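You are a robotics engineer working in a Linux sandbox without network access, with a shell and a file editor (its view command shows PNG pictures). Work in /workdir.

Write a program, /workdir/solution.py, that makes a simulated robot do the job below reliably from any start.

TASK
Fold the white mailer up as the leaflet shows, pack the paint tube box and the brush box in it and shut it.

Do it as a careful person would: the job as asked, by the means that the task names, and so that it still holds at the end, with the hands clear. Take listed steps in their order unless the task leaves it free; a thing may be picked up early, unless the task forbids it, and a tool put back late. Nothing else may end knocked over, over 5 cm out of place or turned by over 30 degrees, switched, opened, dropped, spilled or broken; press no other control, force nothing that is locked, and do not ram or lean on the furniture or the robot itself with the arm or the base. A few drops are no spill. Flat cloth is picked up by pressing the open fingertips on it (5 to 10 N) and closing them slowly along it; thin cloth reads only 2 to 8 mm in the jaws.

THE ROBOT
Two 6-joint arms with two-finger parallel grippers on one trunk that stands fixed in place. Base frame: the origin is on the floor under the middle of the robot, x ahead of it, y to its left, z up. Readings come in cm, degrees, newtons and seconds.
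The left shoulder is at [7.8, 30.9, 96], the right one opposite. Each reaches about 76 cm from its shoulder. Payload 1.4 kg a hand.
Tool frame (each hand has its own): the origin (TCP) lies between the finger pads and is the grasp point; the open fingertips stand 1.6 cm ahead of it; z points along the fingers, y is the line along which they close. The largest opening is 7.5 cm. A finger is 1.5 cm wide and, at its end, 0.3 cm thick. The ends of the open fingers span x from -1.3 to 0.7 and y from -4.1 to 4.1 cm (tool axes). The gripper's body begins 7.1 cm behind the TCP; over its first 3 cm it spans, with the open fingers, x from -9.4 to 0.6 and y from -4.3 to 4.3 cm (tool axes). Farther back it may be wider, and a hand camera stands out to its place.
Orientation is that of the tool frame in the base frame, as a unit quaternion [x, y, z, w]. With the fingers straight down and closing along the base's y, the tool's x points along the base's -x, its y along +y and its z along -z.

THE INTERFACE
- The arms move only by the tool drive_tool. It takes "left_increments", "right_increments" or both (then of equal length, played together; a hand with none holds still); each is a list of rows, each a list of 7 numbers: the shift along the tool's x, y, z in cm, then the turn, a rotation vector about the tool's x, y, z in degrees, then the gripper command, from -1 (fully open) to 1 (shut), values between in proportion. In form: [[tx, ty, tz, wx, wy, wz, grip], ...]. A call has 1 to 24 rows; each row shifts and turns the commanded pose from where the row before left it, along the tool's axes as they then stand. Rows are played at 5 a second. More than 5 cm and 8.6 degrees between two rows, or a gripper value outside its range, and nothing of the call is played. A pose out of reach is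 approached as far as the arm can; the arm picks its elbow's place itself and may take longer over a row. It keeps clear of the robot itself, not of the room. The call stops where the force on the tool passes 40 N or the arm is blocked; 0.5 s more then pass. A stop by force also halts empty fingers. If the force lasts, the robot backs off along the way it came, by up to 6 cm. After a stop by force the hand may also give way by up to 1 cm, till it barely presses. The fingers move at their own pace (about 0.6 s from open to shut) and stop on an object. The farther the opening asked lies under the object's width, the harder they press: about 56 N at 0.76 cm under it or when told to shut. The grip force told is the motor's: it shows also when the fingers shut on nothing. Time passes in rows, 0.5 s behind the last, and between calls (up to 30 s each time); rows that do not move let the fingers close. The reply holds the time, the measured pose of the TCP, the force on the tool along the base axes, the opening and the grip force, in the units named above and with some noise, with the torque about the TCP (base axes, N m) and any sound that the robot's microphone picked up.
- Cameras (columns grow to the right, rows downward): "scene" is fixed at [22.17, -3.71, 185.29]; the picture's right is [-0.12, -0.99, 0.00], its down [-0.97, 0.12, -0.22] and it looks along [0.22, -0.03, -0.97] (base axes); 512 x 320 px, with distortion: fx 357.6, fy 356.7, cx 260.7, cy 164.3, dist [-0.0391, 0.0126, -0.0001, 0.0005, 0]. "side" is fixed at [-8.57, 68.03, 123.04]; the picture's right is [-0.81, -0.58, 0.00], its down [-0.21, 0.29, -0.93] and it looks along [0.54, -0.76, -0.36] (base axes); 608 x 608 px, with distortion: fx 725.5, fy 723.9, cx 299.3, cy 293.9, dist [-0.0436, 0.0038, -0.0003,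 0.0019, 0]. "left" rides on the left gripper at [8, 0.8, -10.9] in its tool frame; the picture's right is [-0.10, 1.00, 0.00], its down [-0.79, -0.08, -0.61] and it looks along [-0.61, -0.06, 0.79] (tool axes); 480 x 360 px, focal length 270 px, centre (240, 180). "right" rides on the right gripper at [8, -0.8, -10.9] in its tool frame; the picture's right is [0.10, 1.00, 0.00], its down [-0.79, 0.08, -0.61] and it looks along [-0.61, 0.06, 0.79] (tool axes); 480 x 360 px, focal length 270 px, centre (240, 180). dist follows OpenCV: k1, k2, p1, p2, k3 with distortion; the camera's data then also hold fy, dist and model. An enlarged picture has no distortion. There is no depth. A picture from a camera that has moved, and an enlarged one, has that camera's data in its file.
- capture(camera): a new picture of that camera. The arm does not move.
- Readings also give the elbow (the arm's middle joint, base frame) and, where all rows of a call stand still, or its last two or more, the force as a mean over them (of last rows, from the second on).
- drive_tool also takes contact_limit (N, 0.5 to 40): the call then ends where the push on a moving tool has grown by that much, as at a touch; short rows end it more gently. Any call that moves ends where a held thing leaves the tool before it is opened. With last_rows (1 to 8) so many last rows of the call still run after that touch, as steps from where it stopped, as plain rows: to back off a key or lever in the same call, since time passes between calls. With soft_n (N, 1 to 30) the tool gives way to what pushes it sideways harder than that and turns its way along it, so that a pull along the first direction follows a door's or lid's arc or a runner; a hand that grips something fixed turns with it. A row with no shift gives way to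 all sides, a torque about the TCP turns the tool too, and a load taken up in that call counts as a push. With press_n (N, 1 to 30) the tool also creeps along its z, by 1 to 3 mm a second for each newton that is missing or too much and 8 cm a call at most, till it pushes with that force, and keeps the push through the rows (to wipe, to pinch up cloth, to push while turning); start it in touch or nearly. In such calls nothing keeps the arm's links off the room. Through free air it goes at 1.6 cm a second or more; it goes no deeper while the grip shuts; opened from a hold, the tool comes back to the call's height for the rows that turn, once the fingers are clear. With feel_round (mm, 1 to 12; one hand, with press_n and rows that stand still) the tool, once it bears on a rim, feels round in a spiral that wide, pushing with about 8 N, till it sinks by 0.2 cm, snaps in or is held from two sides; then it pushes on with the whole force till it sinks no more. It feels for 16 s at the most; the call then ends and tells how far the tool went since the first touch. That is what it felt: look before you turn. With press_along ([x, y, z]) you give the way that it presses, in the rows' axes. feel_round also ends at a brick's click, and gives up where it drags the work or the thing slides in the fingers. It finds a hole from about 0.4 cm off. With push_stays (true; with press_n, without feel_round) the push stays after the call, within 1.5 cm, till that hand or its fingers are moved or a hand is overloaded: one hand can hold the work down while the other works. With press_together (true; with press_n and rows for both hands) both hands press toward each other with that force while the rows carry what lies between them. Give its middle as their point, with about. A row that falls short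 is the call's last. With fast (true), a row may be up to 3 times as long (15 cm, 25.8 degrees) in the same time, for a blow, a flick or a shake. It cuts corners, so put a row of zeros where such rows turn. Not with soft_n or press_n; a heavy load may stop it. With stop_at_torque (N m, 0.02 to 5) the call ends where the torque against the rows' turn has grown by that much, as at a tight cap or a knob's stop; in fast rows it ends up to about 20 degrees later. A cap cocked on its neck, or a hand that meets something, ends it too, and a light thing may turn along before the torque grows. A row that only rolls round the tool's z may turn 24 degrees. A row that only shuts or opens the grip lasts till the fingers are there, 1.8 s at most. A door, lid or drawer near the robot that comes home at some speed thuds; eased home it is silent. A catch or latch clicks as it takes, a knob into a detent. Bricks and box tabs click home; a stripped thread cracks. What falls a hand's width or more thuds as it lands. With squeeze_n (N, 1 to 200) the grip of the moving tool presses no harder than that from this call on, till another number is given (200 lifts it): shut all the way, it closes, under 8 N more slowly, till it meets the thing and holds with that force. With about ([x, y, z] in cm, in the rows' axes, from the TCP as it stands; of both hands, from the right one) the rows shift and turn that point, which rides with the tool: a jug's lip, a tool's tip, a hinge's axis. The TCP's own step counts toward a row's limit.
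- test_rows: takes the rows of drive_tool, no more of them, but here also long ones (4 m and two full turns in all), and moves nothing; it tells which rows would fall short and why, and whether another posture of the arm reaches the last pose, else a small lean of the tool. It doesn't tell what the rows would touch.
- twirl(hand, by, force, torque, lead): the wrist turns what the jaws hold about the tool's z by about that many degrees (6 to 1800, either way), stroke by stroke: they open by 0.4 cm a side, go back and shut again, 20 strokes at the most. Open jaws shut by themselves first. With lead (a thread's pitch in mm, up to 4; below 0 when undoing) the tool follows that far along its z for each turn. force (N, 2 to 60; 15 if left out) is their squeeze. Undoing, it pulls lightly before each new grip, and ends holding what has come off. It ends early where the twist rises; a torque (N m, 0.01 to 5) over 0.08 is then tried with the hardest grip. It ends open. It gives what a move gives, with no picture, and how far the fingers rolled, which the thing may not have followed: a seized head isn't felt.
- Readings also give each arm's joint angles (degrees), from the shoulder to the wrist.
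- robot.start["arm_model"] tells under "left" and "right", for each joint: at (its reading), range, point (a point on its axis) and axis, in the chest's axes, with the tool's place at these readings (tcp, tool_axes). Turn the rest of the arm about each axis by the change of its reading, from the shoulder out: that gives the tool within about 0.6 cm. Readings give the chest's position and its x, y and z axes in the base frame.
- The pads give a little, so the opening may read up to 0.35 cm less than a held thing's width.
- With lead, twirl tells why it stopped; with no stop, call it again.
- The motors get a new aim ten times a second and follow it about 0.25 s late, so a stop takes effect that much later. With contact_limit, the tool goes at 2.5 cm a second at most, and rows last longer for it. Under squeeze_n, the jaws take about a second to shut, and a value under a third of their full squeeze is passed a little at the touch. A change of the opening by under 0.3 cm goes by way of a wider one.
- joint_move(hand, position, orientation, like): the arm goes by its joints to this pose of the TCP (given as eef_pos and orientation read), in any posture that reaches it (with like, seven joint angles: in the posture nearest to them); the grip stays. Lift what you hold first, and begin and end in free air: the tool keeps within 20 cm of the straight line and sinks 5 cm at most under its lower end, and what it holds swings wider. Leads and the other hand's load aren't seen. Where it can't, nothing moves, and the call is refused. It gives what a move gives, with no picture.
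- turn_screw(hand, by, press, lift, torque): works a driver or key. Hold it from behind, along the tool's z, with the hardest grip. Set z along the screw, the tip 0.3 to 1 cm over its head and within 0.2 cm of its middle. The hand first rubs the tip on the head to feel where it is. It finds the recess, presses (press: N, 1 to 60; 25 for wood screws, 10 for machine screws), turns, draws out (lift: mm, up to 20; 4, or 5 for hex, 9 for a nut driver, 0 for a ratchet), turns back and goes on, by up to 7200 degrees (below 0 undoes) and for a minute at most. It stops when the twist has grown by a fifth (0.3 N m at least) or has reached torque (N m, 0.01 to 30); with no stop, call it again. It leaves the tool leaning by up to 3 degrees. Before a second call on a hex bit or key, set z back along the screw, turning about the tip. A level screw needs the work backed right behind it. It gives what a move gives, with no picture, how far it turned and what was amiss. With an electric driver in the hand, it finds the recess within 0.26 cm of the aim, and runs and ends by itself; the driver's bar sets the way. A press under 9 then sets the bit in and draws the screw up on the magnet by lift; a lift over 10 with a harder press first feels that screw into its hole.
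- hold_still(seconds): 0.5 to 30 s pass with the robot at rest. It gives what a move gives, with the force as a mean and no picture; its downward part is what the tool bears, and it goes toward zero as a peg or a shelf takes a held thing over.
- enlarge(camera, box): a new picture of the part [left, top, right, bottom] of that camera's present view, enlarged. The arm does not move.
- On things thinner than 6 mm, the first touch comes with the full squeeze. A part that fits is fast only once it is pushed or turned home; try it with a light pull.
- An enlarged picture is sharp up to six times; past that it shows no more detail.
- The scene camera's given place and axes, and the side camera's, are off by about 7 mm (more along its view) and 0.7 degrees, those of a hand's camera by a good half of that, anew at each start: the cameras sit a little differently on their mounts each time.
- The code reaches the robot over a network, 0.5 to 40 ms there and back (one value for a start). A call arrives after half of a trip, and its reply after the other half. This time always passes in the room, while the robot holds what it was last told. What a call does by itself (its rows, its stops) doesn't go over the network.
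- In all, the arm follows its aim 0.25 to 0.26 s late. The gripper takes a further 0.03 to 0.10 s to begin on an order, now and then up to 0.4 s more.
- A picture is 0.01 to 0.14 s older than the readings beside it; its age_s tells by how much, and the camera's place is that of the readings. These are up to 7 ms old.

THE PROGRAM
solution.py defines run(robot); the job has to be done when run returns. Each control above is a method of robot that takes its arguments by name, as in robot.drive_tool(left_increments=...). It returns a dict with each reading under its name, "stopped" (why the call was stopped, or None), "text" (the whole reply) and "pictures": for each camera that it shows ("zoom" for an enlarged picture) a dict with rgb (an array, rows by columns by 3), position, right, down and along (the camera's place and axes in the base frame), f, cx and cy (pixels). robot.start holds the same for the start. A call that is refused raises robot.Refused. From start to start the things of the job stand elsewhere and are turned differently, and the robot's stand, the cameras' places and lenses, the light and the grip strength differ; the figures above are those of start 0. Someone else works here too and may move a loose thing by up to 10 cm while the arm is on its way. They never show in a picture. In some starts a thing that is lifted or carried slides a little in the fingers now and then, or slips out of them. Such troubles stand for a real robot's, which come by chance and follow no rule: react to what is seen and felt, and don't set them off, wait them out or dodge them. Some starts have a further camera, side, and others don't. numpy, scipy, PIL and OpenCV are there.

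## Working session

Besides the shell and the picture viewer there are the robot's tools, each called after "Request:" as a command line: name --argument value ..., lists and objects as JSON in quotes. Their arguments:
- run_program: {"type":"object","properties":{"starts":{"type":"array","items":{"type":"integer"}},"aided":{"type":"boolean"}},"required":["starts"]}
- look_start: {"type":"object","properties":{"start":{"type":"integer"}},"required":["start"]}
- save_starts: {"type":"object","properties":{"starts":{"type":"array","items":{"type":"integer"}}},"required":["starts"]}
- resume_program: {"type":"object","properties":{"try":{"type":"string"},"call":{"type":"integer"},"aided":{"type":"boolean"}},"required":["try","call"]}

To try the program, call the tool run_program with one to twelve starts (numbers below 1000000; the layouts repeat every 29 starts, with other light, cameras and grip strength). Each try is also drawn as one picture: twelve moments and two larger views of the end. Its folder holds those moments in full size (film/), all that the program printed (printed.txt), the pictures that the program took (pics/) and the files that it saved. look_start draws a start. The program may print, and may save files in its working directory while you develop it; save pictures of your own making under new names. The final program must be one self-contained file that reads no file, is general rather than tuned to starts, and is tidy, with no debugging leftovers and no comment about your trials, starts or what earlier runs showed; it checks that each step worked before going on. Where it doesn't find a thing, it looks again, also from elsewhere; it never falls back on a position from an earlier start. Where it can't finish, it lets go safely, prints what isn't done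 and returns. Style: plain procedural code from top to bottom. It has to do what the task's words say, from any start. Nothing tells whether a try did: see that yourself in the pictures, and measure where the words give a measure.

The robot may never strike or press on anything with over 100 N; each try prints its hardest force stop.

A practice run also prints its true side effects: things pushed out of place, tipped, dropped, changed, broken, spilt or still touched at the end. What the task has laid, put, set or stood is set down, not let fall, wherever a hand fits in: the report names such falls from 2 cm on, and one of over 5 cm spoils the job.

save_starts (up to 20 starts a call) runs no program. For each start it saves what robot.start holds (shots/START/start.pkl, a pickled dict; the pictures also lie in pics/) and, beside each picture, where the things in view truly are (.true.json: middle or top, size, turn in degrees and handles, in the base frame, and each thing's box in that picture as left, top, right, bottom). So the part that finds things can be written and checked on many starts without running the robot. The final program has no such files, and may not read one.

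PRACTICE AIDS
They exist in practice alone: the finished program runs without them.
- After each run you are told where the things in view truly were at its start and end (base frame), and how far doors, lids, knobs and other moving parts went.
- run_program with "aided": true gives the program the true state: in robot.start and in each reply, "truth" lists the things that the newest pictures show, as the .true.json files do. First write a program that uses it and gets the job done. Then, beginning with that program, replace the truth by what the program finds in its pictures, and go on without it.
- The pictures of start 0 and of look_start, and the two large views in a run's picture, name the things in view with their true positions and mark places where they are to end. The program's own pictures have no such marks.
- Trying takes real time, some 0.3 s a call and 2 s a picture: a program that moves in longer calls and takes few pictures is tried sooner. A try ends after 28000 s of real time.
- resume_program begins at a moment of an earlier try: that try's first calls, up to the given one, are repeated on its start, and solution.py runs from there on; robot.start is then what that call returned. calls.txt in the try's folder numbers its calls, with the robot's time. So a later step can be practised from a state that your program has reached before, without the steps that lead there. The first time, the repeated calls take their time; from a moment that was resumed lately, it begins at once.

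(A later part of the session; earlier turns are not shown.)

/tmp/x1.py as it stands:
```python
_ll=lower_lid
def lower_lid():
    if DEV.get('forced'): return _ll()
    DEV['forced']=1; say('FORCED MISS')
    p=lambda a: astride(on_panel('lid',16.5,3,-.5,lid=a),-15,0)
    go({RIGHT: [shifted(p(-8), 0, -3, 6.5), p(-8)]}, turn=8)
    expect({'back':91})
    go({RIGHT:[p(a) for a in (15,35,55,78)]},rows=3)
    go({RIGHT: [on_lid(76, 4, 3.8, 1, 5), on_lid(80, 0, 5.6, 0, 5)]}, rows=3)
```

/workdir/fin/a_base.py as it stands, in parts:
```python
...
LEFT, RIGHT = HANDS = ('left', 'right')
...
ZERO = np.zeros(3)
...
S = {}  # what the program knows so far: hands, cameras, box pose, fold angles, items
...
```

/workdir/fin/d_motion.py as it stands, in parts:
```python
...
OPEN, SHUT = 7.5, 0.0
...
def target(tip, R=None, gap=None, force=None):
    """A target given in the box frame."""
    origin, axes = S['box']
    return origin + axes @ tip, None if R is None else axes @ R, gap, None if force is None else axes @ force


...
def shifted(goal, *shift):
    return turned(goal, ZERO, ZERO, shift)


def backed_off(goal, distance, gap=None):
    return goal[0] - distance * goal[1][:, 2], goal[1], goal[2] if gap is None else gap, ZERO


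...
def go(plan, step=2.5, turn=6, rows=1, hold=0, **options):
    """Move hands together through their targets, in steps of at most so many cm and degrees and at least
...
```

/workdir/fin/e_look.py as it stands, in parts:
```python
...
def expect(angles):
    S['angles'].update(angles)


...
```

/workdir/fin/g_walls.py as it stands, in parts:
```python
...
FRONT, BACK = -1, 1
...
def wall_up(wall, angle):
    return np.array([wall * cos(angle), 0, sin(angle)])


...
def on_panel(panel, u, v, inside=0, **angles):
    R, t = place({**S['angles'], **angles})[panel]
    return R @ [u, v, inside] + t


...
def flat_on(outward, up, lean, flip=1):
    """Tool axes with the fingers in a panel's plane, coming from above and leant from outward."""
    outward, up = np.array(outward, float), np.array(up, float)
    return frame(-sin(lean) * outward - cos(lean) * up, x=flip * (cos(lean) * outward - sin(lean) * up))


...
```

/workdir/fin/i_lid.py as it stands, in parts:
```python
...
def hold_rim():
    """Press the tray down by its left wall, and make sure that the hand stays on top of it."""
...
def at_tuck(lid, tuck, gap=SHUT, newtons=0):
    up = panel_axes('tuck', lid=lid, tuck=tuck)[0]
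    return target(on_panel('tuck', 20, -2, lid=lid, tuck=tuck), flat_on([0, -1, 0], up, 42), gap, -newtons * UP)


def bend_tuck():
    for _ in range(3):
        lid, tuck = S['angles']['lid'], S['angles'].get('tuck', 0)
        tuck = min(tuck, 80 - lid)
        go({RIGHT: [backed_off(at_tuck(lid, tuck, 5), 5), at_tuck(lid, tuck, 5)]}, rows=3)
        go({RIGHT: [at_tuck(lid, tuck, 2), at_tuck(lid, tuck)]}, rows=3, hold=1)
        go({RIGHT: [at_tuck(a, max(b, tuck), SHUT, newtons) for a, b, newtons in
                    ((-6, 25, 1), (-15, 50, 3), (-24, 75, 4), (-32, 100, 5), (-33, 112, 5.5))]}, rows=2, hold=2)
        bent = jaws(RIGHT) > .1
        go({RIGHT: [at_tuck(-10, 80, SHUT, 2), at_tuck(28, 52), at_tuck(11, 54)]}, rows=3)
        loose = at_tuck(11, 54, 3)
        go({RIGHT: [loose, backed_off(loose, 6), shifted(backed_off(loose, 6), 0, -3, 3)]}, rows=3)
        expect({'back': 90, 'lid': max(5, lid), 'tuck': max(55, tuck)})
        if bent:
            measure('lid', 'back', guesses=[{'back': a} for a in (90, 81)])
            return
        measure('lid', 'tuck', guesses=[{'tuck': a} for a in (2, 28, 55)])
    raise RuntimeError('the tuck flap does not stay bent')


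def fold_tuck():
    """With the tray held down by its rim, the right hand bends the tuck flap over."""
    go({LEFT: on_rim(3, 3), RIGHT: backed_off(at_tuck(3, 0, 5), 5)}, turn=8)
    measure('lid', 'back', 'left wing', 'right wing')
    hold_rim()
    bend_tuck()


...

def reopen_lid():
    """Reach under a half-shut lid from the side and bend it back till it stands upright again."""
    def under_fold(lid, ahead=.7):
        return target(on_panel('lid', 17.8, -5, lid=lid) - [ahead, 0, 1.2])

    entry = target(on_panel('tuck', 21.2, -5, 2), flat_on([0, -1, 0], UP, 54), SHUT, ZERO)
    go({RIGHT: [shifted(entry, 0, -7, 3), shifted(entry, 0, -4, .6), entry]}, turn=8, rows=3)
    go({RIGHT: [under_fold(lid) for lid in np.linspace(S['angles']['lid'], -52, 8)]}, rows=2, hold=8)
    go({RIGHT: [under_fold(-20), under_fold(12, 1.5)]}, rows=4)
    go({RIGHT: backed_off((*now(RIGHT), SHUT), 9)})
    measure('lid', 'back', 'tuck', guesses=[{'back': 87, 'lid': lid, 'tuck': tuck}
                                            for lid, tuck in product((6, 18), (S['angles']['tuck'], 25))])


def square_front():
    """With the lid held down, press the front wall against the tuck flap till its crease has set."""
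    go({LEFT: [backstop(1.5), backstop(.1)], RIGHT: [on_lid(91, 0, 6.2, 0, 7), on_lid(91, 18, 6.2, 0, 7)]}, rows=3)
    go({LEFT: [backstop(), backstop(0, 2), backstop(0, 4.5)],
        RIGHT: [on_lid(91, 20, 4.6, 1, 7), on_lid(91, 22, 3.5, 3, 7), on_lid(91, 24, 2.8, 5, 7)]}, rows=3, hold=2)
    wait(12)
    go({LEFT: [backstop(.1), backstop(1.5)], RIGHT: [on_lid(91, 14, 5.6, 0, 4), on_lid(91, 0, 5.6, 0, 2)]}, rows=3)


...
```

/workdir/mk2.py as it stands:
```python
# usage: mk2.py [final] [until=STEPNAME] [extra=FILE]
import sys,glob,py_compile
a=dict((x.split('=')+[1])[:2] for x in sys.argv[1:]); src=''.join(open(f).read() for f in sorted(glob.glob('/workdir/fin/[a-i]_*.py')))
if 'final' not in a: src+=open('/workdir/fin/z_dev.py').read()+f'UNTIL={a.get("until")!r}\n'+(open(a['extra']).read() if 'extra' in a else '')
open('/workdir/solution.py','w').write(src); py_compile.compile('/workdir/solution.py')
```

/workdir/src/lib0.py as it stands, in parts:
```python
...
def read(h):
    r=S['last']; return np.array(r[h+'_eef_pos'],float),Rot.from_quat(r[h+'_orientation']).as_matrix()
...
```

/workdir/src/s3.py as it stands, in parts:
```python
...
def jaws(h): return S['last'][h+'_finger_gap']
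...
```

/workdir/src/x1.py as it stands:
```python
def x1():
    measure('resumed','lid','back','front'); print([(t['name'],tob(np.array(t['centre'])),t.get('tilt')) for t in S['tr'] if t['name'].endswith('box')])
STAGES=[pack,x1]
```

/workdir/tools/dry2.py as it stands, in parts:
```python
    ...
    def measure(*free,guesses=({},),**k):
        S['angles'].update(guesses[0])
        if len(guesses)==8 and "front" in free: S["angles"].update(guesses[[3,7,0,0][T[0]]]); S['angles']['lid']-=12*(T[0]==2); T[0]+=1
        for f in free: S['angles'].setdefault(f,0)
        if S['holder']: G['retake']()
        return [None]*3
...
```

```bash
cd /workdir; export OMP_NUM_THREADS=1; cat > /tmp/e3.py <<'E'
s=open('/workdir/fin/i_lid.py').read()
a=s.index('def reopen_lid():'); b=s.index('def square_front(')
s=s[:a]+s[b:]
s=s.replace("                reopen_lid()\n","")
a=s.index('def bend_tuck():'); b=s.index('def fold_tuck(')
s=s[:a]+'''def lift_lid():
    """Stand a half-shut lid upright again, with the jaws loosely round its tuck flap."""
    def round_tuck(part, gap, inside=0):
        point = on_panel('tuck', 19.8, -2, inside, lid=part * S['angles']['lid'])
        return target(point, flat_on([0, -1, 0], wall_up(FRONT, 38), 46), gap, ZERO)

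    entry = round_tuck(1, 7, .5)
    go({RIGHT: [shifted(entry, 0, -8, 4), shifted(entry, 0, -6.5, 0), entry]}, turn=8, rows=3)
    go({RIGHT: [round_tuck(.7, 4), round_tuck(.35, 2.5), round_tuck(0, 2)]}, rows=3)
    expect({'lid': 0})


def bend_tuck():
    for _ in range(3):
        if S['angles']['lid'] > 20:
            lift_lid()
        else:
            around = at_tuck(S['angles']['lid'], S['angles']['tuck'], 5)
            go({RIGHT: [backed_off(around, 5), around]}, rows=3)
        lid, tuck = S['angles']['lid'], S['angles']['tuck']
        go({RIGHT: [at_tuck(lid, tuck, 2), at_tuck(lid, tuck)]}, rows=3, hold=1)
        go({RIGHT: [at_tuck(a, max(b, tuck), SHUT, newtons) for a, b, newtons in
                    ((-6, 25, 1), (-15, 50, 3), (-24, 75, 4), (-32, 100, 5), (-33, 112, 5.5))]}, rows=2, hold=2)
        bent = jaws(RIGHT) > .1
        go({RIGHT: [at_tuck(-10, 80, SHUT, 2), at_tuck(28, 52), at_tuck(11, 54)]}, rows=3)
        loose = at_tuck(11, 54, 3)
        go({RIGHT: [loose, backed_off(loose, 6), shifted(backed_off(loose, 6), 0, -3, 3)]}, rows=3)
        expect({'back': 90, 'lid': 5, 'tuck': max(55, tuck)})
        if bent:
            measure('lid', 'back', guesses=[{'back': a} for a in (90, 81)])
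            return
        measure('lid', 'tuck', guesses=[{'tuck': 2}, {'tuck': 28}, {}, {'lid': 28}, {'lid': 50}])
    raise RuntimeError('the tuck flap does not stay bent')


'''+s[b:]
s=s.replace("""    measure('lid', 'back', 'left wing', 'right wing')
    hold_rim()""","""    expect({'tuck': 0})
    measure('lid', 'back', 'left wing', 'right wing')
    hold_rim()""")
open('/workdir/fin/i_lid.py','w').write(s)
E
python3 /tmp/e3.py; grep -n "FRONT, BACK\|BACK, FRONT" fin/g_walls.py | head -2; grep -n "'tuck'" fin/[a-h]*.py | head; python3 tools/dry2.py 49,8,-21; awk 'length>120' fin/[a-i]*.py; python3 mk2.py extra=/tmp/x1.py
```

```text
4:FRONT, BACK = -1, 1
fin/b_model.py:18:            ('tuck', 'lid', 17.8, -1, [(22.05, 4.6), (21.9, 5.4), (21.4, 6.1), (20.7, 6.6), (19.9, 6.73),
(49.0, 8.0, -21.0) first holder r 
    1.4 bend_tuck:12 r joint [64, 44, 138, -84, 122, -80] 
    1.4 draw_back:3 r joint [30, 15, 67, 84, 75, -47]
```

Request:
run_program --starts '[147,149,153,158,159,160,162,164]' --aided true

```text
start 147: the program ran to its end; ended at 909 s after 483 calls; force stops 0; side effects: none; picture: runs/081_start147/film.png
truly, at the start (base frame, cm): white mailer middle [48.6, 7.9, 74.1], turned -111.0 degrees; paint tube box middle [59.6, -8.8, 76.0], turned -159.0 degrees; white mailer inside top [48.9, 7.8, 74.3], turned -111.0 degrees; brush box middle [48.8, 35.7, 75.5], turned -42.0 degrees; white mailer left front ear middle [45.8, 19.5, 74.1], turned to -0.0 degrees (shut 90.0, open 0.0); white mailer front wall middle [42.2, 10.3, 74.1], turned to 0.0 degrees (shut 90.0, open 0.0); white mailer left outer wall middle [52.4, 18.0, 74.1], turned to -0.0 degrees (shut 90.0, open 0.0); white mailer left wall top middle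 [53.4, 20.6, 74.1], turned to -0.0 degrees (shut 90.0, open 0.0); white mailer left inner wall middle [54.3, 23.2, 74.1], turned to 0.0 degrees (shut 90.0, open 0.0); white mailer right front ear middle [38.8, 1.1, 74.1], turned to -0.0 degrees (shut 90.0, open 0.0); white mailer left back ear middle [58.3, 14.8, 74.1], turned to 0.0 degrees (shut 90.0, open 0.0); white mailer right outer wall middle [44.7, -2.2, 74.1], turned to -0.0 degrees (shut 90.0, open 0.0); white mailer back wall middle [55.0, 5.5, 74.1], turned to -0.0 degrees (shut 90.0, open 0.0); white mailer right wall top middle [43.8, -4.8, 74.1], turned to -0.0 degrees (shut 90.0, open 0.0); white mailer right inner wall middle [42.8, -7.3, 74.1], turned to -0.0 degrees (shut 90.0, open 0.0); white mailer right back ear middle [51.3, -3.6, 74.1], turned to 0.0 degrees (shut 90.0, open 0.0)
truly, at the end (base frame, cm): white mailer middle [41.1, 4.7, 74.1], turned -86.0 degrees; paint tube box middle [39.4, 4.4, 76.3], turned -90.0 degrees; white mailer inside top [41.5, 4.7, 74.3], turned -86.0 degrees; brush box middle [42.6, 4.6, 75.8], turned -89.0 degrees; white mailer left lid wing middle [40.5, 11.7, 80.3], turned to 93.3 degrees (shut 90.0, open 0.0); white mailer left wall top middle [40.6, 12.7, 79.1], turned to 86.5 degrees (shut 90.0, open 0.0); white mailer tuck flap middle [36.6, 4.3, 83.6], turned to 52.7 degrees (shut 90.0, open 0.0); white mailer right lid wing middle [41.4, -2.5, 80.2], turned to 92.3 degrees (shut 90.0, open 0.0); white mailer left outer wall middle [40.6, 13.0, 76.6], turned to 89.4 degrees (shut 90.0, open 0.0); white mailer left inner wall middle [40.6, 12.3, 76.7], turned to 92.7 degrees (shut 90.0, open 0.0); white mailer lid middle [42.0, 4.7, 81.6], turned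 to 51.3 degrees (shut 90.0, open 0.0); white mailer right wall top middle [41.6, -3.4, 79.1], turned to 78.3 degrees (shut 90.0, open 0.0); white mailer left front ear middle [38.1, 12.5, 76.4], turned to 89.3 degrees (shut 90.0, open 0.0); white mailer left back ear middle [43.1, 12.8, 76.4], turned to 89.4 degrees (shut 90.0, open 0.0); white mailer right outer wall middle [41.6, -3.7, 76.6], turned to 89.6 degrees (shut 90.0, open 0.0); white mailer right back ear middle [44.1, -3.2, 76.4], turned to 89.4 degrees (shut 90.0, open 0.0)
truly, parts that move: white mailer left front ear turns from 90 (shut) to 0 (open) degrees: -0 at the start, -6.7 to 172 on the way, 89.3 at the end; white mailer front wall turns from 90 (shut) to 0 (open) degrees: 0 at the start, 0 to 139.8 on the way, 91.6 at the end; white mailer left outer wall turns from 90 (shut) to 0 (open) degrees: -0 at the start, -0 to 90.7 on the way, 89.4 at the end; white mailer left wall top turns from 90 (shut) to 0 (open) degrees: -0 at the start, -0 to 93.5 on the way, 86.5 at the end; white mailer left inner wall turns from 90 (shut) to 0 (open) degrees: 0 at the start, 0 to 114.9 on the way, 92.7 at the end; white mailer right front ear turns from 90 (shut) to 0 (open) degrees: -0 at the start, -1 to 172 on the way, 89.4 at the end; white mailer left back ear turns from 90 (shut) to 0 (open) degrees: 0 at the start, -1.1 to 172 on the way, 89.4 at the end; white mailer right outer wall turns from 90 (shut) to 0 (open) degrees: -0 at the start, -1.8 to 90.6 on the way, 89.6 at the end
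FORCED MISS
374 bend_tuck:12 TEXT ['right hand out of reach, approached as far as the arm can: row 6 (
412 bend_tuck:12 TEXT ['right hand out of reach, approached as far as the arm can: row 6 (
450 bend_tuck:12 TEXT ['right hand out of reach, approached as far as the arm can: row 6 (
Stopped: the lid does not stay shut. Not done: shut the lid

start 149: the program ran to its end; ended at 921 s after 490 calls; force stops 0; side effects: none; picture: runs/081_start149/film.png
truly, at the start (base frame, cm): white mailer middle [32.0, 8.4, 74.1], turned -80.0 degrees; paint tube box middle [50.8, -8.7, 76.0], turned -134.0 degrees; white mailer inside top [32.4, 8.5, 74.3], turned -80.0 degrees; brush box middle [40.5, 28.4, 75.5], turned -17.0 degrees; white mailer left inner wall middle [29.1, 24.5, 74.1], turned to -0.0 degrees (shut 90.0, open 0.0); white mailer left wall top middle [29.6, 21.8, 74.1], turned to -0.0 degrees (shut 90.0, open 0.0); white mailer left outer wall middle [30.1, 19.1, 74.1], turned to -0.0 degrees (shut 90.0, open 0.0); white mailer left back ear middle [36.8, 19.3, 74.1], turned to 0.0 degrees (shut 90.0, open 0.0); white mailer left front ear middle [23.7, 17.0, 74.1], turned to -0.0 degrees (shut 90.0, open 0.0); white mailer left lid wing middle [43.8, 19.6, 74.1], turned to 0.0 degrees (shut 90.0, open 0.0); white mailer back wall middle [38.7, 9.6, 74.1], turned to -0.0 degrees (shut 90.0, open 0.0); white mailer front wall middle [25.2, 7.3, 74.1], turned to 0.0 degrees (shut 90.0, open 0.0); white mailer lid middle [45.3, 10.8, 74.1], turned to -0.0 degrees (shut 90.0, open 0.0); white mailer tuck flap middle [51.5, 11.9, 74.1], turned to -0.0 degrees (shut 90.0, open 0.0); white mailer right back ear middle [40.3, -0.1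, 74.1], turned to 0.0 degrees (shut 90.0, open 0.0); white mailer right front ear middle [27.1, -2.4, 74.1], turned to -0.0 degrees (shut 90.0, open 0.0)
truly, at the end (base frame, cm): white mailer middle [39.6, 4.6, 74.1], turned -88.0 degrees; paint tube box middle [38.0, 4.7, 76.3], turned -92.0 degrees; white mailer inside top [40.0, 4.7, 74.3], turned -88.0 degrees; brush box middle [41.4, 4.7, 75.8], turned -92.0 degrees; white mailer left lid wing middle [39.1, 11.7, 80.2], turned to 93.1 degrees (shut 90.0, open 0.0); white mailer left wall top middle [39.3, 12.7, 79.1], turned to 86.0 degrees (shut 90.0, open 0.0); white mailer tuck flap middle [35.0, 4.5, 83.4], turned to 54.3 degrees (shut 90.0, open 0.0); white mailer right lid wing middle [39.6, -2.5, 80.2], turned to 93.2 degrees (shut 90.0, open 0.0); white mailer left outer wall middle [39.3, 13.0, 76.6], turned to 89.5 degrees (shut 90.0, open 0.0); white mailer left inner wall middle [39.3, 12.3, 76.7], turned to 93.1 degrees (shut 90.0, open 0.0); white mailer lid middle [40.4, 4.7, 81.6], turned to 52.3 degrees (shut 90.0, open 0.0); white mailer left front ear middle [36.8, 12.6, 76.4], turned to 89.9 degrees (shut 90.0, open 0.0); white mailer left back ear middle [41.8, 12.7, 76.4], turned to 89.9 degrees (shut 90.0, open 0.0); white mailer right wall top middle [39.8, -3.4, 79.1], turned to 80.3 degrees (shut 90.0, open 0.0); white mailer right outer wall middle [39.8, -3.7, 76.6], turned to 89.5 degrees (shut 90.0, open 0.0); white mailer right inner wall middle [39.8, -3.0, 76.8], turned to 98.7 degrees (shut 90.0, open 0.0)
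truly, parts that move: white mailer left inner wall turns from 90 (shut) to 0 (open) degrees: -0 at the start, -0 to 111.5 on the way, 93.1 at the end; white mailer left wall top turns from 90 (shut) to 0 (open) degrees: -0 at the start, -0 to 94.1 on the way, 86 at the end; white mailer left outer wall turns from 90 (shut) to 0 (open) degrees: -0 at the start, -0 to 90.9 on the way, 89.5 at the end; white mailer left back ear turns from 90 (shut) to 0 (open) degrees: 0 at the start, -10.9 to 172 on the way, 89.9 at the end; white mailer left front ear turns from 90 (shut) to 0 (open) degrees: -0 at the start, -12.9 to 172 on the way, 89.9 at the end; white mailer left lid wing turns from 90 (shut) to 0 (open) degrees: 0 at the start, 0 to 172 on the way, 93.1 at the end; white mailer back wall turns from 90 (shut) to 0 (open) degrees: -0 at the start, -0 to 141.4 on the way, 91.6 at the end; white mailer front wall turns from 90 (shut) to 0 (open) degrees: 0 at the start, 0 to 142.7 on the way, 91.6 at the end
FORCED MISS
457 bend_tuck:12 TEXT ['right hand out of reach, approached as far as the arm can: row 6 (
Stopped: the lid does not stay shut. Not done: shut the lid

start 153: the program ran to its end; ended at 918 s after 485 calls; force stops 1, the hardest at 40 N; side effects: none; picture: runs/081_start153/film.png
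truly, at the start (base frame, cm): white mailer middle [31.9, -2.1, 74.1], turned -110.0 degrees; paint tube box middle [48.9, -19.6, 76.0], turned -148.0 degrees; white mailer inside top [32.2, -2.2, 74.3], turned -110.0 degrees; brush box middle [49.1, 18.2, 75.5], turned -14.0 degrees; white mailer right back ear middle [34.9, -13.6, 74.1], turned to 0.0 degrees (shut 90.0, open 0.0); white mailer right lid wing middle [41.7, -15.0, 74.1], turned to 0.0 degrees (shut 90.0, open 0.0); white mailer right wall top middle [27.3, -14.9, 74.1], turned to -0.0 degrees (shut 90.0, open 0.0); white mailer right inner wall middle [26.4, -17.4, 74.1], turned to 0.0 degrees (shut 90.0, open 0.0); white mailer right outer wall middle [28.3, -12.3, 74.1], turned to -0.0 degrees (shut 90.0, open 0.0); white mailer back wall middle [38.3, -4.4, 74.1], turned to -0.0 degrees (shut 90.0, open 0.0); white mailer lid middle [44.6, -6.6, 74.1], turned to -0.0 degrees (shut 90.0, open 0.0); white mailer right front ear middle [22.3, -9.1, 74.1], turned to -0.0 degrees (shut 90.0, open 0.0); white mailer tuck flap middle [50.6, -8.7, 74.1], turned to -0.0 degrees (shut 90.0, open 0.0); white mailer front wall middle [25.4, 0.2, 74.1], turned to 0.0 degrees (shut 90.0, open 0.0); white mailer left lid wing middle [47.6, 1.8, 74.1], turned to 0.0 degrees (shut 90.0, open 0.0); white mailer left back ear middle [41.5, 5.0, 74.1], turned to 0.0 degrees (shut 90.0, open 0.0)
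truly, at the end (base frame, cm): white mailer middle [41.5, 4.4, 74.1], turned -87.0 degrees; paint tube box middle [39.6, 4.3, 76.3], turned -93.0 degrees; white mailer inside top [41.9, 4.4, 74.3], turned -87.0 degrees; brush box middle [42.4, 4.1, 75.8], turned -93.0 degrees; white mailer left lid wing middle [40.9, 11.5, 80.2], turned to 91.9 degrees (shut 90.0, open 0.0); white mailer left wall top middle [41.1, 12.4, 79.0], turned to 94.0 degrees (shut 90.0, open 0.0); white mailer tuck flap middle [37.0, 4.2, 83.5], turned to 53.9 degrees (shut 90.0, open 0.0); white mailer left outer wall middle [41.1, 12.7, 76.6], turned to 89.5 degrees (shut 90.0, open 0.0); white mailer left inner wall middle [41.1, 12.0, 76.6], turned to 85.1 degrees (shut 90.0, open 0.0); white mailer lid middle [42.3, 4.4, 81.6], turned to 51.6 degrees (shut 90.0, open 0.0); white mailer left front ear middle [38.6, 12.3, 76.4], turned to 89.7 degrees (shut 90.0, open 0.0); white mailer right lid wing middle [41.7, -2.7, 80.2], turned to 93.1 degrees (shut 90.0, open 0.0); white mailer left back ear middle [43.6, 12.5, 76.4], turned to 89.5 degrees (shut 90.0, open 0.0); white mailer right wall top middle [41.9, -3.6, 79.1], turned to 81.9 degrees (shut 90.0, open 0.0); white mailer right outer wall middle [41.9, -3.9, 76.6], turned to 89.5 degrees (shut 90.0, open 0.0); white mailer right inner wall middle [41.9, -3.2, 76.8], turned to 97.2 degrees (shut 90.0, open 0.0)
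truly, parts that move: white mailer right back ear turns from 90 (shut) to 0 (open) degrees: 0 at the start, -1.2 to 172 on the way, 89.3 at the end; white mailer right lid wing turns from 90 (shut) to 0 (open) degrees: 0 at the start, -1.1 to 172 on the way, 93.1 at the end; white mailer right wall top turns from 90 (shut) to 0 (open) degrees: -0 at the start, -0 to 94.4 on the way, 81.9 at the end; white mailer right inner wall turns from 90 (shut) to 0 (open) degrees: 0 at the start, 0 to 112.3 on the way, 97.2 at the end; white mailer right outer wall turns from 90 (shut) to 0 (open) degrees: -0 at the start, -0 to 90.5 on the way, 89.5 at the end; white mailer back wall turns from 90 (shut) to 0 (open) degrees: -0 at the start, -0 to 141.8 on the way, 91.6 at the end; white mailer lid turns from 90 (shut) to 0 (open) degrees: -0 at the start, -20.9 to 89.1 on the way, 51.6 at the end; white mailer right front ear turns from 90 (shut) to 0 (open) degrees: -0 at the start, -8.7 to 172 on the way, 89.3 at the end
44 scoop:27 TEXT ['stopped in row 7 (right hand): the force on the tool passed its limit a
FORCED MISS
338 bend_tuck:12 TEXT ['right hand out of reach, approached as far as the arm can: row 6 (
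376 bend_tuck:12 TEXT ['right hand out of reach, approached as far as the arm can: row 6 (
414 bend_tuck:12 TEXT ['right hand out of reach, approached as far as the arm can: row 6 (
452 bend_tuck:12 TEXT ['right hand out of reach, approached as far as the arm can: row 6 (
Stopped: the lid does not stay shut. Not done: shut the lid

start 158: the program ran to its end; ended at 909 s after 477 calls; force stops 0; side effects: none; picture: runs/081_start158/film.png
truly, at the start (base frame, cm): white mailer middle [43.4, -4.2, 74.1], turned -83.0 degrees; paint tube box middle [49.8, -25.2, 76.0], turned -166.0 degrees; white mailer inside top [43.8, -4.1, 74.3], turned -83.0 degrees; brush box middle [56.5, 20.3, 75.5], turned -8.0 degrees; white mailer right inner wall middle [45.5, -20.3, 74.1], turned to 0.0 degrees (shut 90.0, open 0.0); top sink unit drawer middle [59.7, 78.1, 78.7], slid to 0.0 (shut 0.0, open 47.5); white mailer right front ear middle [38.0, -14.8, 74.1], turned to -0.0 degrees (shut 90.0, open 0.0); white mailer right wall top middle [45.1, -17.6, 74.1], turned to -0.0 degrees (shut 90.0, open 0.0); white mailer left inner wall middle [41.4, 12.0, 74.1], turned to -0.0 degrees (shut 90.0, open 0.0); white mailer right outer wall middle [44.8, -14.9, 74.1], turned to -0.0 degrees (shut 90.0, open 0.0)
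truly, at the end (base frame, cm): white mailer middle [40.9, 4.0, 74.1], turned -83.0 degrees; paint tube box middle [39.2, 3.7, 76.3], turned -87.0 degrees; white mailer inside top [41.3, 4.1, 74.3], turned -83.0 degrees; brush box middle [42.6, 3.9, 75.8], turned -88.0 degrees; white mailer right lid wing middle [41.6, -3.1, 80.3], turned to 91.4 degrees (shut 90.0, open 0.0); white mailer left lid wing middle [39.9, 11.1, 80.3], turned to 93.4 degrees (shut 90.0, open 0.0); white mailer right wall top middle [41.9, -3.9, 79.1], turned to 80.3 degrees (shut 90.0, open 0.0); white mailer left wall top middle [40.0, 12.0, 79.1], turned to 83.8 degrees (shut 90.0, open 0.0); white mailer tuck flap middle [36.5, 3.5, 83.6], turned to 53.2 degrees (shut 90.0, open 0.0); white mailer right outer wall middle [41.9, -4.3, 76.6], turned to 89.5 degrees (shut 90.0, open 0.0); white mailer right inner wall middle [41.8, -3.6, 76.8], turned to 98.8 degrees (shut 90.0, open 0.0); white mailer lid middle [41.8, 4.1, 81.6], turned to 50.9 degrees (shut 90.0, open 0.0); white mailer right front ear middle [39.4, -4.2, 76.4], turned to 89.4 degrees (shut 90.0, open 0.0); white mailer left outer wall middle [40.0, 12.3, 76.6], turned to 89.5 degrees (shut 90.0, open 0.0); white mailer left inner wall middle [40.0, 11.6, 76.8], turned to 95.3 degrees (shut 90.0, open 0.0); white mailer left front ear middle [37.5, 11.7, 76.4], turned to 89.6 degrees (shut 90.0, open 0.0)
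truly, parts that move: white mailer right inner wall turns from 90 (shut) to 0 (open) degrees: 0 at the start, 0 to 109.5 on the way, 98.8 at the end; top sink unit drawer slides from 0 (shut) to 475 (open) mm: 0 at the start, 0 to 0 on the way, 0 at the end; white mailer right front ear turns from 90 (shut) to 0 (open) degrees: -0 at the start, -1.2 to 172 on the way, 89.4 at the end; white mailer right wall top turns from 90 (shut) to 0 (open) degrees: -0 at the start, -0 to 96.7 on the way, 80.3 at the end; white mailer left inner wall turns from 90 (shut) to 0 (open) degrees: -0 at the start, -0 to 112.7 on the way, 95.3 at the end; white mailer right outer wall turns from 90 (shut) to 0 (open) degrees: -0 at the start, -1.7 to 90.5 on the way, 89.5 at the end; white mailer left wall top turns from 90 (shut) to 0 (open) degrees: -0 at the start, -0 to 94.9 on the way, 83.8 at the end; white mailer front wall turns from 90 (shut) to 0 (open) degrees: 0 at the start, 0 to 141.9 on the way, 91.6 at the end
FORCED MISS
369 bend_tuck:12 TEXT ['right hand out of reach, approached as far as the arm can: row 6 (
406 bend_tuck:12 TEXT ['right hand out of reach, approached as far as the arm can: row 6 (
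444 bend_tuck:12 TEXT ['right hand out of reach, approached as far as the arm can: row 6 (
Stopped: the lid does not stay shut. Not done: shut the lid

start 159: the program ran to its end; ended at 924 s after 484 calls; force stops 0; side effects: none; picture: runs/081_start159/film.png
truly, at the start (base frame, cm): white mailer middle [29.6, 8.1, 74.1], turned -100.0 degrees; paint tube box middle [43.0, -16.4, 76.0], turned 178.0 degrees; white mailer inside top [30.0, 8.0, 74.3], turned -100.0 degrees; brush box middle [43.7, 27.4, 75.5], turned -17.0 degrees; white mailer left wall top middle [32.0, 21.5, 74.1], turned to -0.0 degrees (shut 90.0, open 0.0); white mailer left inner wall middle [32.4, 24.2, 74.1], turned to -0.0 degrees (shut 90.0, open 0.0); white mailer left outer wall middle [31.5, 18.7, 74.1], turned to -0.0 degrees (shut 90.0, open 0.0); white mailer left back ear middle [37.9, 16.7, 74.1], turned to 0.0 degrees (shut 90.0, open 0.0); white mailer left front ear middle [24.7, 18.9, 74.1], turned to -0.0 degrees (shut 90.0, open 0.0); white mailer left lid wing middle [44.5, 14.6, 74.1], turned to 0.0 degrees (shut 90.0, open 0.0); white mailer back wall middle [36.4, 6.9, 74.1], turned to -0.0 degrees (shut 90.0, open 0.0); white mailer front wall middle [22.9, 9.3, 74.1], turned to 0.0 degrees (shut 90.0, open 0.0); white mailer lid middle [43.0, 5.8, 74.1], turned to -0.0 degrees (shut 90.0, open 0.0); white mailer tuck flap middle [49.2, 4.7, 74.1], turned to -0.0 degrees (shut 90.0, open 0.0); white mailer right back ear middle [34.5, -2.7, 74.1], turned to 0.0 degrees (shut 90.0, open 0.0); white mailer right front ear middle [21.4, -0.5, 74.1], turned to -0.0 degrees (shut 90.0, open 0.0)
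truly, at the end (base frame, cm): white mailer middle [39.2, 3.9, 74.1], turned -85.0 degrees; paint tube box middle [37.0, 4.5, 74.9], turned -84.0 degrees; white mailer inside top [39.6, 4.0, 74.3], turned -85.0 degrees; brush box middle [40.7, 3.8, 74.9], turned -86.0 degrees; white mailer left lid wing middle [38.4, 11.0, 80.2], turned to 92.7 degrees (shut 90.0, open 0.0); white mailer left wall top middle [38.5, 11.9, 79.0], turned to 94.0 degrees (shut 90.0, open 0.0); white mailer right lid wing middle [39.7, -3.2, 80.2], turned to 93.7 degrees (shut 90.0, open 0.0); white mailer right wall top middle [40.0, -4.1, 79.1], turned to 82.5 degrees (shut 90.0, open 0.0); white mailer tuck flap middle [34.7, 3.5, 83.5], turned to 51.8 degrees (shut 90.0, open 0.0); white mailer left outer wall middle [38.4, 12.2, 76.6], turned to 89.5 degrees (shut 90.0, open 0.0); white mailer lid middle [40.1, 4.0, 81.6], turned to 51.9 degrees (shut 90.0, open 0.0); white mailer left inner wall middle [38.5, 11.5, 76.6], turned to 85.2 degrees (shut 90.0, open 0.0); white mailer left back ear middle [41.0, 12.1, 76.4], turned to 89.8 degrees (shut 90.0, open 0.0); white mailer left front ear middle [36.0, 11.6, 76.4], turned to 89.9 degrees (shut 90.0, open 0.0); white mailer right outer wall middle [40.0, -4.4, 76.6], turned to 89.5 degrees (shut 90.0, open 0.0); white mailer right inner wall middle [40.0, -3.7, 76.8], turned to 96.5 degrees (shut 90.0, open 0.0)
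truly, parts that move: white mailer left wall top turns from 90 (shut) to 0 (open) degrees: -0 at the start, -1 to 94.1 on the way, 94 at the end; white mailer left inner wall turns from 90 (shut) to 0 (open) degrees: -0 at the start, -0 to 109.4 on the way, 85.2 at the end; white mailer left outer wall turns from 90 (shut) to 0 (open) degrees: -0 at the start, -2.3 to 90.9 on the way, 89.5 at the end; white mailer left back ear turns from 90 (shut) to 0 (open) degrees: 0 at the start, -10.3 to 172.1 on the way, 89.8 at the end; white mailer left front ear turns from 90 (shut) to 0 (open) degrees: -0 at the start, -1 to 172 on the way, 89.9 at the end; white mailer left lid wing turns from 90 (shut) to 0 (open) degrees: 0 at the start, 0 to 172 on the way, 92.7 at the end; white mailer back wall turns from 90 (shut) to 0 (open) degrees: -0 at the start, -0 to 141.2 on the way, 91.6 at the end; white mailer front wall turns from 90 (shut) to 0 (open) degrees: 0 at the start, 0 to 142.7 on the way, 91.6 at the end
FORCED MISS
451 bend_tuck:12 TEXT ['right hand out of reach, approached as far as the arm can: row 6 (
Stopped: the lid does not stay shut. Not done: shut the lid

start 160: the program ran to its end; ended at 524 s after 328 calls; force stops 0; side effects: none; picture: runs/081_start160/film.png
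truly, at the start (base frame, cm): white mailer middle [49.0, 3.8, 74.1], turned -89.0 degrees; paint tube box middle [65.3, -13.3, 76.0], turned -121.0 degrees; white mailer inside top [49.4, 3.8, 74.3], turned -89.0 degrees; brush box middle [56.9, 25.9, 75.5], turned -45.0 degrees; white mailer right inner wall middle [49.2, -12.5, 74.1], turned to 0.0 degrees (shut 90.0, open 0.0); white mailer left inner wall middle [48.8, 20.1, 74.1], turned to -0.0 degrees (shut 90.0, open 0.0)
truly, at the end (base frame, cm): white mailer middle [34.0, -2.8, 76.6], turned -100.0 degrees; paint tube box middle [34.3, -2.7, 79.0], turned -99.0 degrees; white mailer inside top [34.4, -2.9, 76.6], turned -100.0 degrees; brush box middle [37.1, -3.1, 77.3], turned -101.0 degrees; white mailer tuck flap middle [36.0, -1.7, 89.0], turned to 40.8 degrees (shut 90.0, open 0.0); white mailer lid middle [38.7, -2.8, 83.8], turned to 34.4 degrees (shut 90.0, open 0.0); white mailer right lid wing middle [35.9, -9.5, 84.2], turned to 92.7 degrees (shut 90.0, open 0.0); white mailer left lid wing middle [38.3, 4.4, 82.5], turned to 93.4 degrees (shut 90.0, open 0.0); white mailer right wall top middle [34.3, -10.4, 82.1], turned to 83.0 degrees (shut 90.0, open 0.0); white mailer front wall middle [30.8, -1.9, 80.2], turned to 91.6 degrees (shut 90.0, open 0.0); white mailer left wall top middle [37.0, 5.3, 80.3], turned to 82.8 degrees (shut 90.0, open 0.0); white mailer left front ear middle [33.8, 5.6, 78.5], turned to 89.3 degrees (shut 90.0, open 0.0); white mailer right front ear middle [31.1, -10.1, 80.4], turned to 89.3 degrees (shut 90.0, open 0.0); white mailer right inner wall middle [33.6, -10.2, 79.9], turned to 96.1 degrees (shut 90.0, open 0.0); white mailer left outer wall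 middle [36.2, 5.5, 77.9], turned to 89.5 degrees (shut 90.0, open 0.0); white mailer right outer wall middle [33.4, -10.9, 79.9], turned to 89.5 degrees (shut 90.0, open 0.0)
truly, parts that move: white mailer right inner wall turns from 90 (shut) to 0 (open) degrees: 0 at the start, 0 to 112.8 on the way, 96.1 at the end; white mailer left inner wall turns from 90 (shut) to 0 (open) degrees: -0 at the start, -0 to 108.8 on the way, 96.3 at the end; white mailer left front ear turns from 90 (shut) to 0 (open) degrees: -0 at the start, -1.9 to 172 on the way, 89.3 at the end; white mailer left wall top turns from 90 (shut) to 0 (open) degrees: -0 at the start, -0 to 94.5 on the way, 82.8 at the end; white mailer right front ear turns from 90 (shut) to 0 (open) degrees: -0 at the start, -15.1 to 172 on the way, 89.3 at the end; white mailer left outer wall turns from 90 (shut) to 0 (open) degrees: -0 at the start, -1.3 to 90.8 on the way, 89.5 at the end; white mailer front wall turns from 90 (shut) to 0 (open) degrees: 0 at the start, 0 to 143.7 on the way, 91.6 at the end; white mailer right wall top turns from 90 (shut) to 0 (open) degrees: -0 at the start, -0 to 94.4 on the way, 83 at the end
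FORCED MISS
Stopped: the right hand cannot reach its place. Not done: shut the lid

start 162: the program ran to its end; ended at 897 s after 474 calls; force stops 0; side effects: none; picture: runs/081_start162/film.png
truly, at the start (base frame, cm): white mailer middle [38.4, 11.6, 74.1], turned -89.0 degrees; paint tube box middle [47.6, -16.1, 76.0], turned -150.0 degrees; white mailer inside top [38.8, 11.6, 74.3], turned -89.0 degrees; brush box middle [54.3, 28.0, 75.5], turned -45.0 degrees; white mailer left front ear middle [31.6, 21.3, 74.1], turned to -0.0 degrees (shut 90.0, open 0.0); white mailer left wall top middle [38.3, 25.1, 74.1], turned to -0.0 degrees (shut 90.0, open 0.0); white mailer left inner wall middle [38.2, 27.8, 74.1], turned to -0.0 degrees (shut 90.0, open 0.0); white mailer left outer wall middle [38.3, 22.4, 74.1], turned to -0.0 degrees (shut 90.0, open 0.0); white mailer front wall middle [31.6, 11.5, 74.1], turned to 0.0 degrees (shut 90.0, open 0.0); white mailer left back ear middle [45.0, 21.5, 74.1], turned to 0.0 degrees (shut 90.0, open 0.0); white mailer back wall middle [45.3, 11.6, 74.1], turned to -0.0 degrees (shut 90.0, open 0.0); white mailer left lid wing middle [51.9, 20.6, 74.1], turned to 0.0 degrees (shut 90.0, open 0.0); white mailer right front ear middle [31.9, 1.6, 74.1], turned to -0.0 degrees (shut 90.0, open 0.0); white mailer lid middle [52.0, 11.7, 74.1], turned to -0.0 degrees (shut 90.0, open 0.0); white mailer right outer wall middle [38.6, 0.8, 74.1], turned to -0.0 degrees (shut 90.0, open 0.0); white mailer right back ear middle [45.2, 1.8, 74.1], turned to 0.0 degrees (shut 90.0, open 0.0)
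truly, at the end (base frame, cm): white mailer middle [39.5, 3.1, 74.1], turned -82.0 degrees; paint tube box middle [37.9, 2.8, 76.3], turned -84.0 degrees; white mailer inside top [39.9, 3.2, 74.3], turned -82.0 degrees; brush box middle [41.3, 3.4, 75.8], turned -84.0 degrees; white mailer right lid wing middle [40.4, -4.0, 80.3], turned to 91.9 degrees (shut 90.0, open 0.0); white mailer right wall top middle [40.7, -4.8, 79.1], turned to 83.0 degrees (shut 90.0, open 0.0); white mailer tuck flap middle [35.0, 2.4, 83.6], turned to 53.1 degrees (shut 90.0, open 0.0); white mailer right outer wall middle [40.7, -5.2, 76.6], turned to 89.5 degrees (shut 90.0, open 0.0); white mailer lid middle [40.4, 3.2, 81.6], turned to 51.2 degrees (shut 90.0, open 0.0); white mailer right inner wall middle [40.6, -4.5, 76.8], turned to 96.1 degrees (shut 90.0, open 0.0); white mailer left lid wing middle [38.3, 10.1, 80.3], turned to 93.4 degrees (shut 90.0, open 0.0); white mailer right front ear middle [38.2, -5.2, 76.4], turned to 89.3 degrees (shut 90.0, open 0.0); white mailer right back ear middle [43.1, -4.5, 76.4], turned to 89.3 degrees (shut 90.0, open 0.0); white mailer left wall top middle [38.3, 11.0, 79.1], turned to 81.3 degrees (shut 90.0, open 0.0); white mailer left outer wall middle [38.3, 11.4, 76.6], turned to 89.5 degrees (shut 90.0, open 0.0); white mailer left inner wall middle [38.4, 10.7, 76.8], turned to 97.8 degrees (shut 90.0, open 0.0)
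truly, parts that move: white mailer left front ear turns from 90 (shut) to 0 (open) degrees: -0 at the start, -0.9 to 172 on the way, 89.8 at the end; white mailer left wall top turns from 90 (shut) to 0 (open) degrees: -0 at the start, -0 to 93.7 on the way, 81.3 at the end; white mailer left inner wall turns from 90 (shut) to 0 (open) degrees: -0 at the start, -0 to 111 on the way, 97.8 at the end; white mailer left outer wall turns from 90 (shut) to 0 (open) degrees: -0 at the start, -1.7 to 91.1 on the way, 89.5 at the end; white mailer front wall turns from 90 (shut) to 0 (open) degrees: 0 at the start, 0 to 141.9 on the way, 91.6 at the end; white mailer left back ear turns from 90 (shut) to 0 (open) degrees: 0 at the start, -10.5 to 172 on the way, 89.9 at the end; white mailer back wall turns from 90 (shut) to 0 (open) degrees: -0 at the start, -0 to 141.2 on the way, 91.6 at the end; white mailer left lid wing turns from 90 (shut) to 0 (open) degrees: 0 at the start, 0 to 172 on the way, 93.4 at the end
FORCED MISS
403 bend_tuck:12 TEXT ['right hand out of reach, approached as far as the arm can: row 6 (
441 bend_tuck:12 TEXT ['right hand out of reach, approached as far as the arm can: row 6 (
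Stopped: the lid does not stay shut. Not done: shut the lid

start 164: the program ran to its end; ended at 644 s after 377 calls; force stops 0; side effects: none; picture: runs/081_start164/film.png
truly, at the start (base frame, cm): white mailer middle [42.1, -0.9, 74.1], turned -69.0 degrees; paint tube box middle [58.7, -20.3, 76.0], turned -126.0 degrees; white mailer inside top [42.5, -0.8, 74.3], turned -69.0 degrees; brush box middle [64.0, 23.7, 75.5], turned -65.0 degrees; white mailer left inner wall middle [36.4, 14.3, 74.1], turned to -0.0 degrees (shut 90.0, open 0.0); white mailer right front ear middle [39.4, -12.5, 74.1], turned to -0.0 degrees (shut 90.0, open 0.0); white mailer left wall top middle [37.3, 11.8, 74.1], turned to -0.0 degrees (shut 90.0, open 0.0); white mailer right inner wall middle [47.9, -16.1, 74.1], turned to 0.0 degrees (shut 90.0, open 0.0); white mailer right wall top middle [46.9, -13.6, 74.1], turned to -0.0 degrees (shut 90.0, open 0.0)
truly, at the end (base frame, cm): white mailer middle [43.0, 6.3, 74.1], turned -80.0 degrees; paint tube box middle [41.6, 5.9, 76.3], turned -83.0 degrees; white mailer inside top [43.4, 6.4, 74.3], turned -80.0 degrees; brush box middle [44.8, 6.3, 75.8], turned -82.0 degrees; white mailer left lid wing middle [43.7, 13.7, 82.9], turned to 92.8 degrees (shut 90.0, open 0.0); white mailer left wall top middle [41.6, 14.2, 79.1], turned to 89.4 degrees (shut 90.0, open 0.0); white mailer tuck flap middle [43.9, 6.4, 88.3], turned to 49.5 degrees (shut 90.0, open 0.0); white mailer left front ear middle [39.1, 13.8, 76.4], turned to 89.3 degrees (shut 90.0, open 0.0); white mailer left outer wall middle [41.5, 14.5, 76.6], turned to 89.4 degrees (shut 90.0, open 0.0); white mailer left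 inner wall middle [41.6, 13.8, 76.7], turned to 89.8 degrees (shut 90.0, open 0.0); white mailer left back ear middle [44.2, 14.6, 76.5], turned to 89.3 degrees (shut 90.0, open 0.0); white mailer lid middle [46.6, 6.9, 83.2], turned to 14.5 degrees (shut 90.0, open 0.0); white mailer front wall middle [38.7, 5.5, 76.6], turned to 91.5 degrees (shut 90.0, open 0.0); white mailer back wall middle [47.4, 7.1, 76.6], turned to 87.6 degrees (shut 90.0, open 0.0); white mailer right lid wing middle [46.2, -0.3, 82.8], turned to 93.1 degrees (shut 90.0, open 0.0); white mailer right wall top middle [44.4, -1.6, 79.1], turned to 80.6 degrees (shut 90.0, open 0.0)
truly, parts that move: white mailer left inner wall turns from 90 (shut) to 0 (open) degrees: -0 at the start, -0 to 113.5 on the way, 89.8 at the end; white mailer right front ear turns from 90 (shut) to 0 (open) degrees: -0 at the start, -0.9 to 172.1 on the way, 89.3 at the end; white mailer left wall top turns from 90 (shut) to 0 (open) degrees: -0 at the start, -0 to 95.8 on the way, 89.4 at the end; white mailer right inner wall turns from 90 (shut) to 0 (open) degrees: 0 at the start, 0 to 110.4 on the way, 98.4 at the end; white mailer right wall top turns from 90 (shut) to 0 (open) degrees: -0 at the start, -0 to 97.8 on the way, 80.6 at the end; white mailer left outer wall turns from 90 (shut) to 0 (open) degrees: -0 at the start, -0 to 90.6 on the way, 89.4 at the end; white mailer left front ear turns from 90 (shut) to 0 (open) degrees: -0 at the start, -12.6 to 172 on the way, 89.3 at the end; white mailer left back ear turns from 90 (shut) to 0 (open) degrees: 0 at the start, -1.1 to 172 on the way, 89.3 at the end
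FORCED MISS
369 bend_tuck:12 TEXT ['right hand out of reach, approached as far as the arm can: row 6 (
Stopped: the right hand cannot reach its place. Not done: shut the lid
```

```bash
cd /workdir; cp -r fin bak/fin081; f(){ sed -n "/$3/,\$p" runs/081_start$1/trace.txt | sed -E 's/ (Lbe|Lfe|Rbe|Rfe|Lin|Rin|Lout|Rout|Ltop|Rtop|Lwing|Rwing|front)=[0-9-]+//g; s/ l (\[[^]]*\]) e\[[^]]*\] (F\[[^]]*\]) g[0-9.]+ r / r /' | cut -c1-140 | head -$2; echo; }; f 149 13 lift_lid; f 158 10 lift_lid; f 160 8 lift_lid
```

```text
340 lift_lid:7 r [-4.5 -2.1  9.2] e[-0.2 -0.1  0.2] F[ 0 -1  1] g7.01 | lid=51 tuck=54 @39.0 5.9 y-8 t0
341 lift_lid:8 r [ 2.1 -2.  14.7] e[-0.5 -0.  -0. ] F[-1 -1  0] g2.00 | back=82 lid=21 tuck=44 @39.0 5.9 y-8 t0
342 bend_tuck:8 r [ 1.9 -2.1 14.4] e[-0.5 -0.1 -0.4] F[0 0 0] g0.22 | back=82 lid=20 tuck=42 @39.0 5.8 y-8 t1
343 bend_tuck:9 r [ 6.6 -2.3 12.8] e[-0.  -0.3  0.2] F[ 0 -2  6] g0.22 | back=81 lid=-17 tuck=106 @38.9 5.9 y-8 t0
344 bend_tuck:12 r [ 0.5 -2.4 13.9] e[-0.1 -0.4 -0.3] F[ 1  1 -2] g0.22 | back=87 lid=19 tuck=49 @38.9 5.9 y-9 t0
345 bend_tuck:14 r [-3.6 -9.  19.4] e[-0.  -0.   0.3] F[1 2 0] g3.02 | back=87 lid=10 tuck=49 @38.9 5.9 y-9 t0
# 348 bend_tuck:17 sc 223/0 moved [-0.1  0. ] e [0.  0.1] 0.7 lid 8(10) back 88(87) | back=87 lid=10 tuck=49 @38.9 5.9 y-9 t0
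349 lower_lid:5 r [ 3.6  3.2 14.9] e[-0.2 -0.1  0.2] F[0 0 0] g4.90 | back=87 lid=10 tuck=49 @38.9 5.9 y-9 t0
350 lower_lid:7 r [ 0.3  2.9 11.4] e[ 0.6 -0.5 -0.4] F[1 0 2] g3.81 | back=87 lid=45 tuck=58 @38.9 5.9 y-9 t0
forked [ 22.4 101. ]
351 lower_lid:17 r [-1.1  2.4  9.8] e[-0.  -0.9 -1. ] F[-1  2  3] g3.42 | back=87 lid=63 tuck=58 @38.9 5.9 y-9 t0
forked [ 40.9 107.8]
352 lower_lid:17 r [-2.   2.5  8.3] e[ 0.6 -0.8 -0.4] F[-1  0  2] g3.27 | back=87 lid=80 tuck=58 @38.9 5.9 y-9 t0

329 lift_lid:7 r [-4.  -2.   9.1] e[ 0.2 -0.   0. ] F[ 0 -1  0] g6.99 | lid=51 tuck=52 @40.2 5.8 y-8 t0
330 lift_lid:8 r [ 2.5 -2.  14.5] e[-0.1 -0.  -0.2] F[-2  0 -1] g2.00 | back=83 lid=21 tuck=44 @40.2 5.8 y-8 t0
331 bend_tuck:8 r [ 2.1 -2.2 14.2] e[-0.3 -0.2 -0.6] F[ 0 -1 -1] g0.20 | back=82 lid=21 tuck=40 @40.3 5.8 y-8 t1
332 bend_tuck:9 r [ 7.  -2.3 12.8] e[ 0.3 -0.3  0.2] F[ 0 -2  6] g0.20 | back=81 lid=-14 tuck=104 @40.2 5.8 y-8 t0
333 bend_tuck:12 r [ 0.6 -2.5 13.8] e[ 0.1 -0.5 -0.4] F[ 0  1 -2] g0.20 | back=88 lid=20 tuck=47 @40.2 5.8 y-8 t0
334 bend_tuck:14 r [-3.5 -9.2 19.3] e[ 0.  -0.1  0.2] F[ 0  1 -1] g2.99 | back=88 lid=13 tuck=47 @40.2 5.8 y-8 t0
# 337 bend_tuck:17 sc 209/0 moved [-0.1 -0.1] e [-0.7 -0.2] -0.3 lid 14(13) back 87(88) | back=88 lid=13 tuck=47 @40.2 5.8 y-8 t0
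338 lower_lid:5 r [ 3.1  3.2 14.5] e[ 0.  -0.1  0.1] F[-1 -1  0] g4.89 | back=88 lid=13 tuck=47 @40.2 5.8 y-8 t0
339 lower_lid:7 r [-0.2  2.8 11.1] e[ 0.7 -0.6 -0.2] F[ 0 -1  2] g3.82 | back=88 lid=50 tuck=55 @40.2 5.8 y-9 t0
forked [ 26.5 100.9]

324 lift_lid:7 r [-2.8 -2.2  8.1] e[ 0.  -0.2  0.2] F[ 0 -1  0] g7.00 | lid=51 tuck=54 @39.4 6.0 y-7 t0
325 lift_lid:8 r [ 2.  -2.  13.1] e[-0.3  0.   0.1] F[ 0  0 -1] g2.00 | lid=22 tuck=41 @39.5 5.9 y-7 t0
# Traceback (most recent call last):
  File "solution.py", line 2025, in g
    try: f()
         ~^^
  File "solution.py", line 1866, in shut_lid
    bend_tuck()
```

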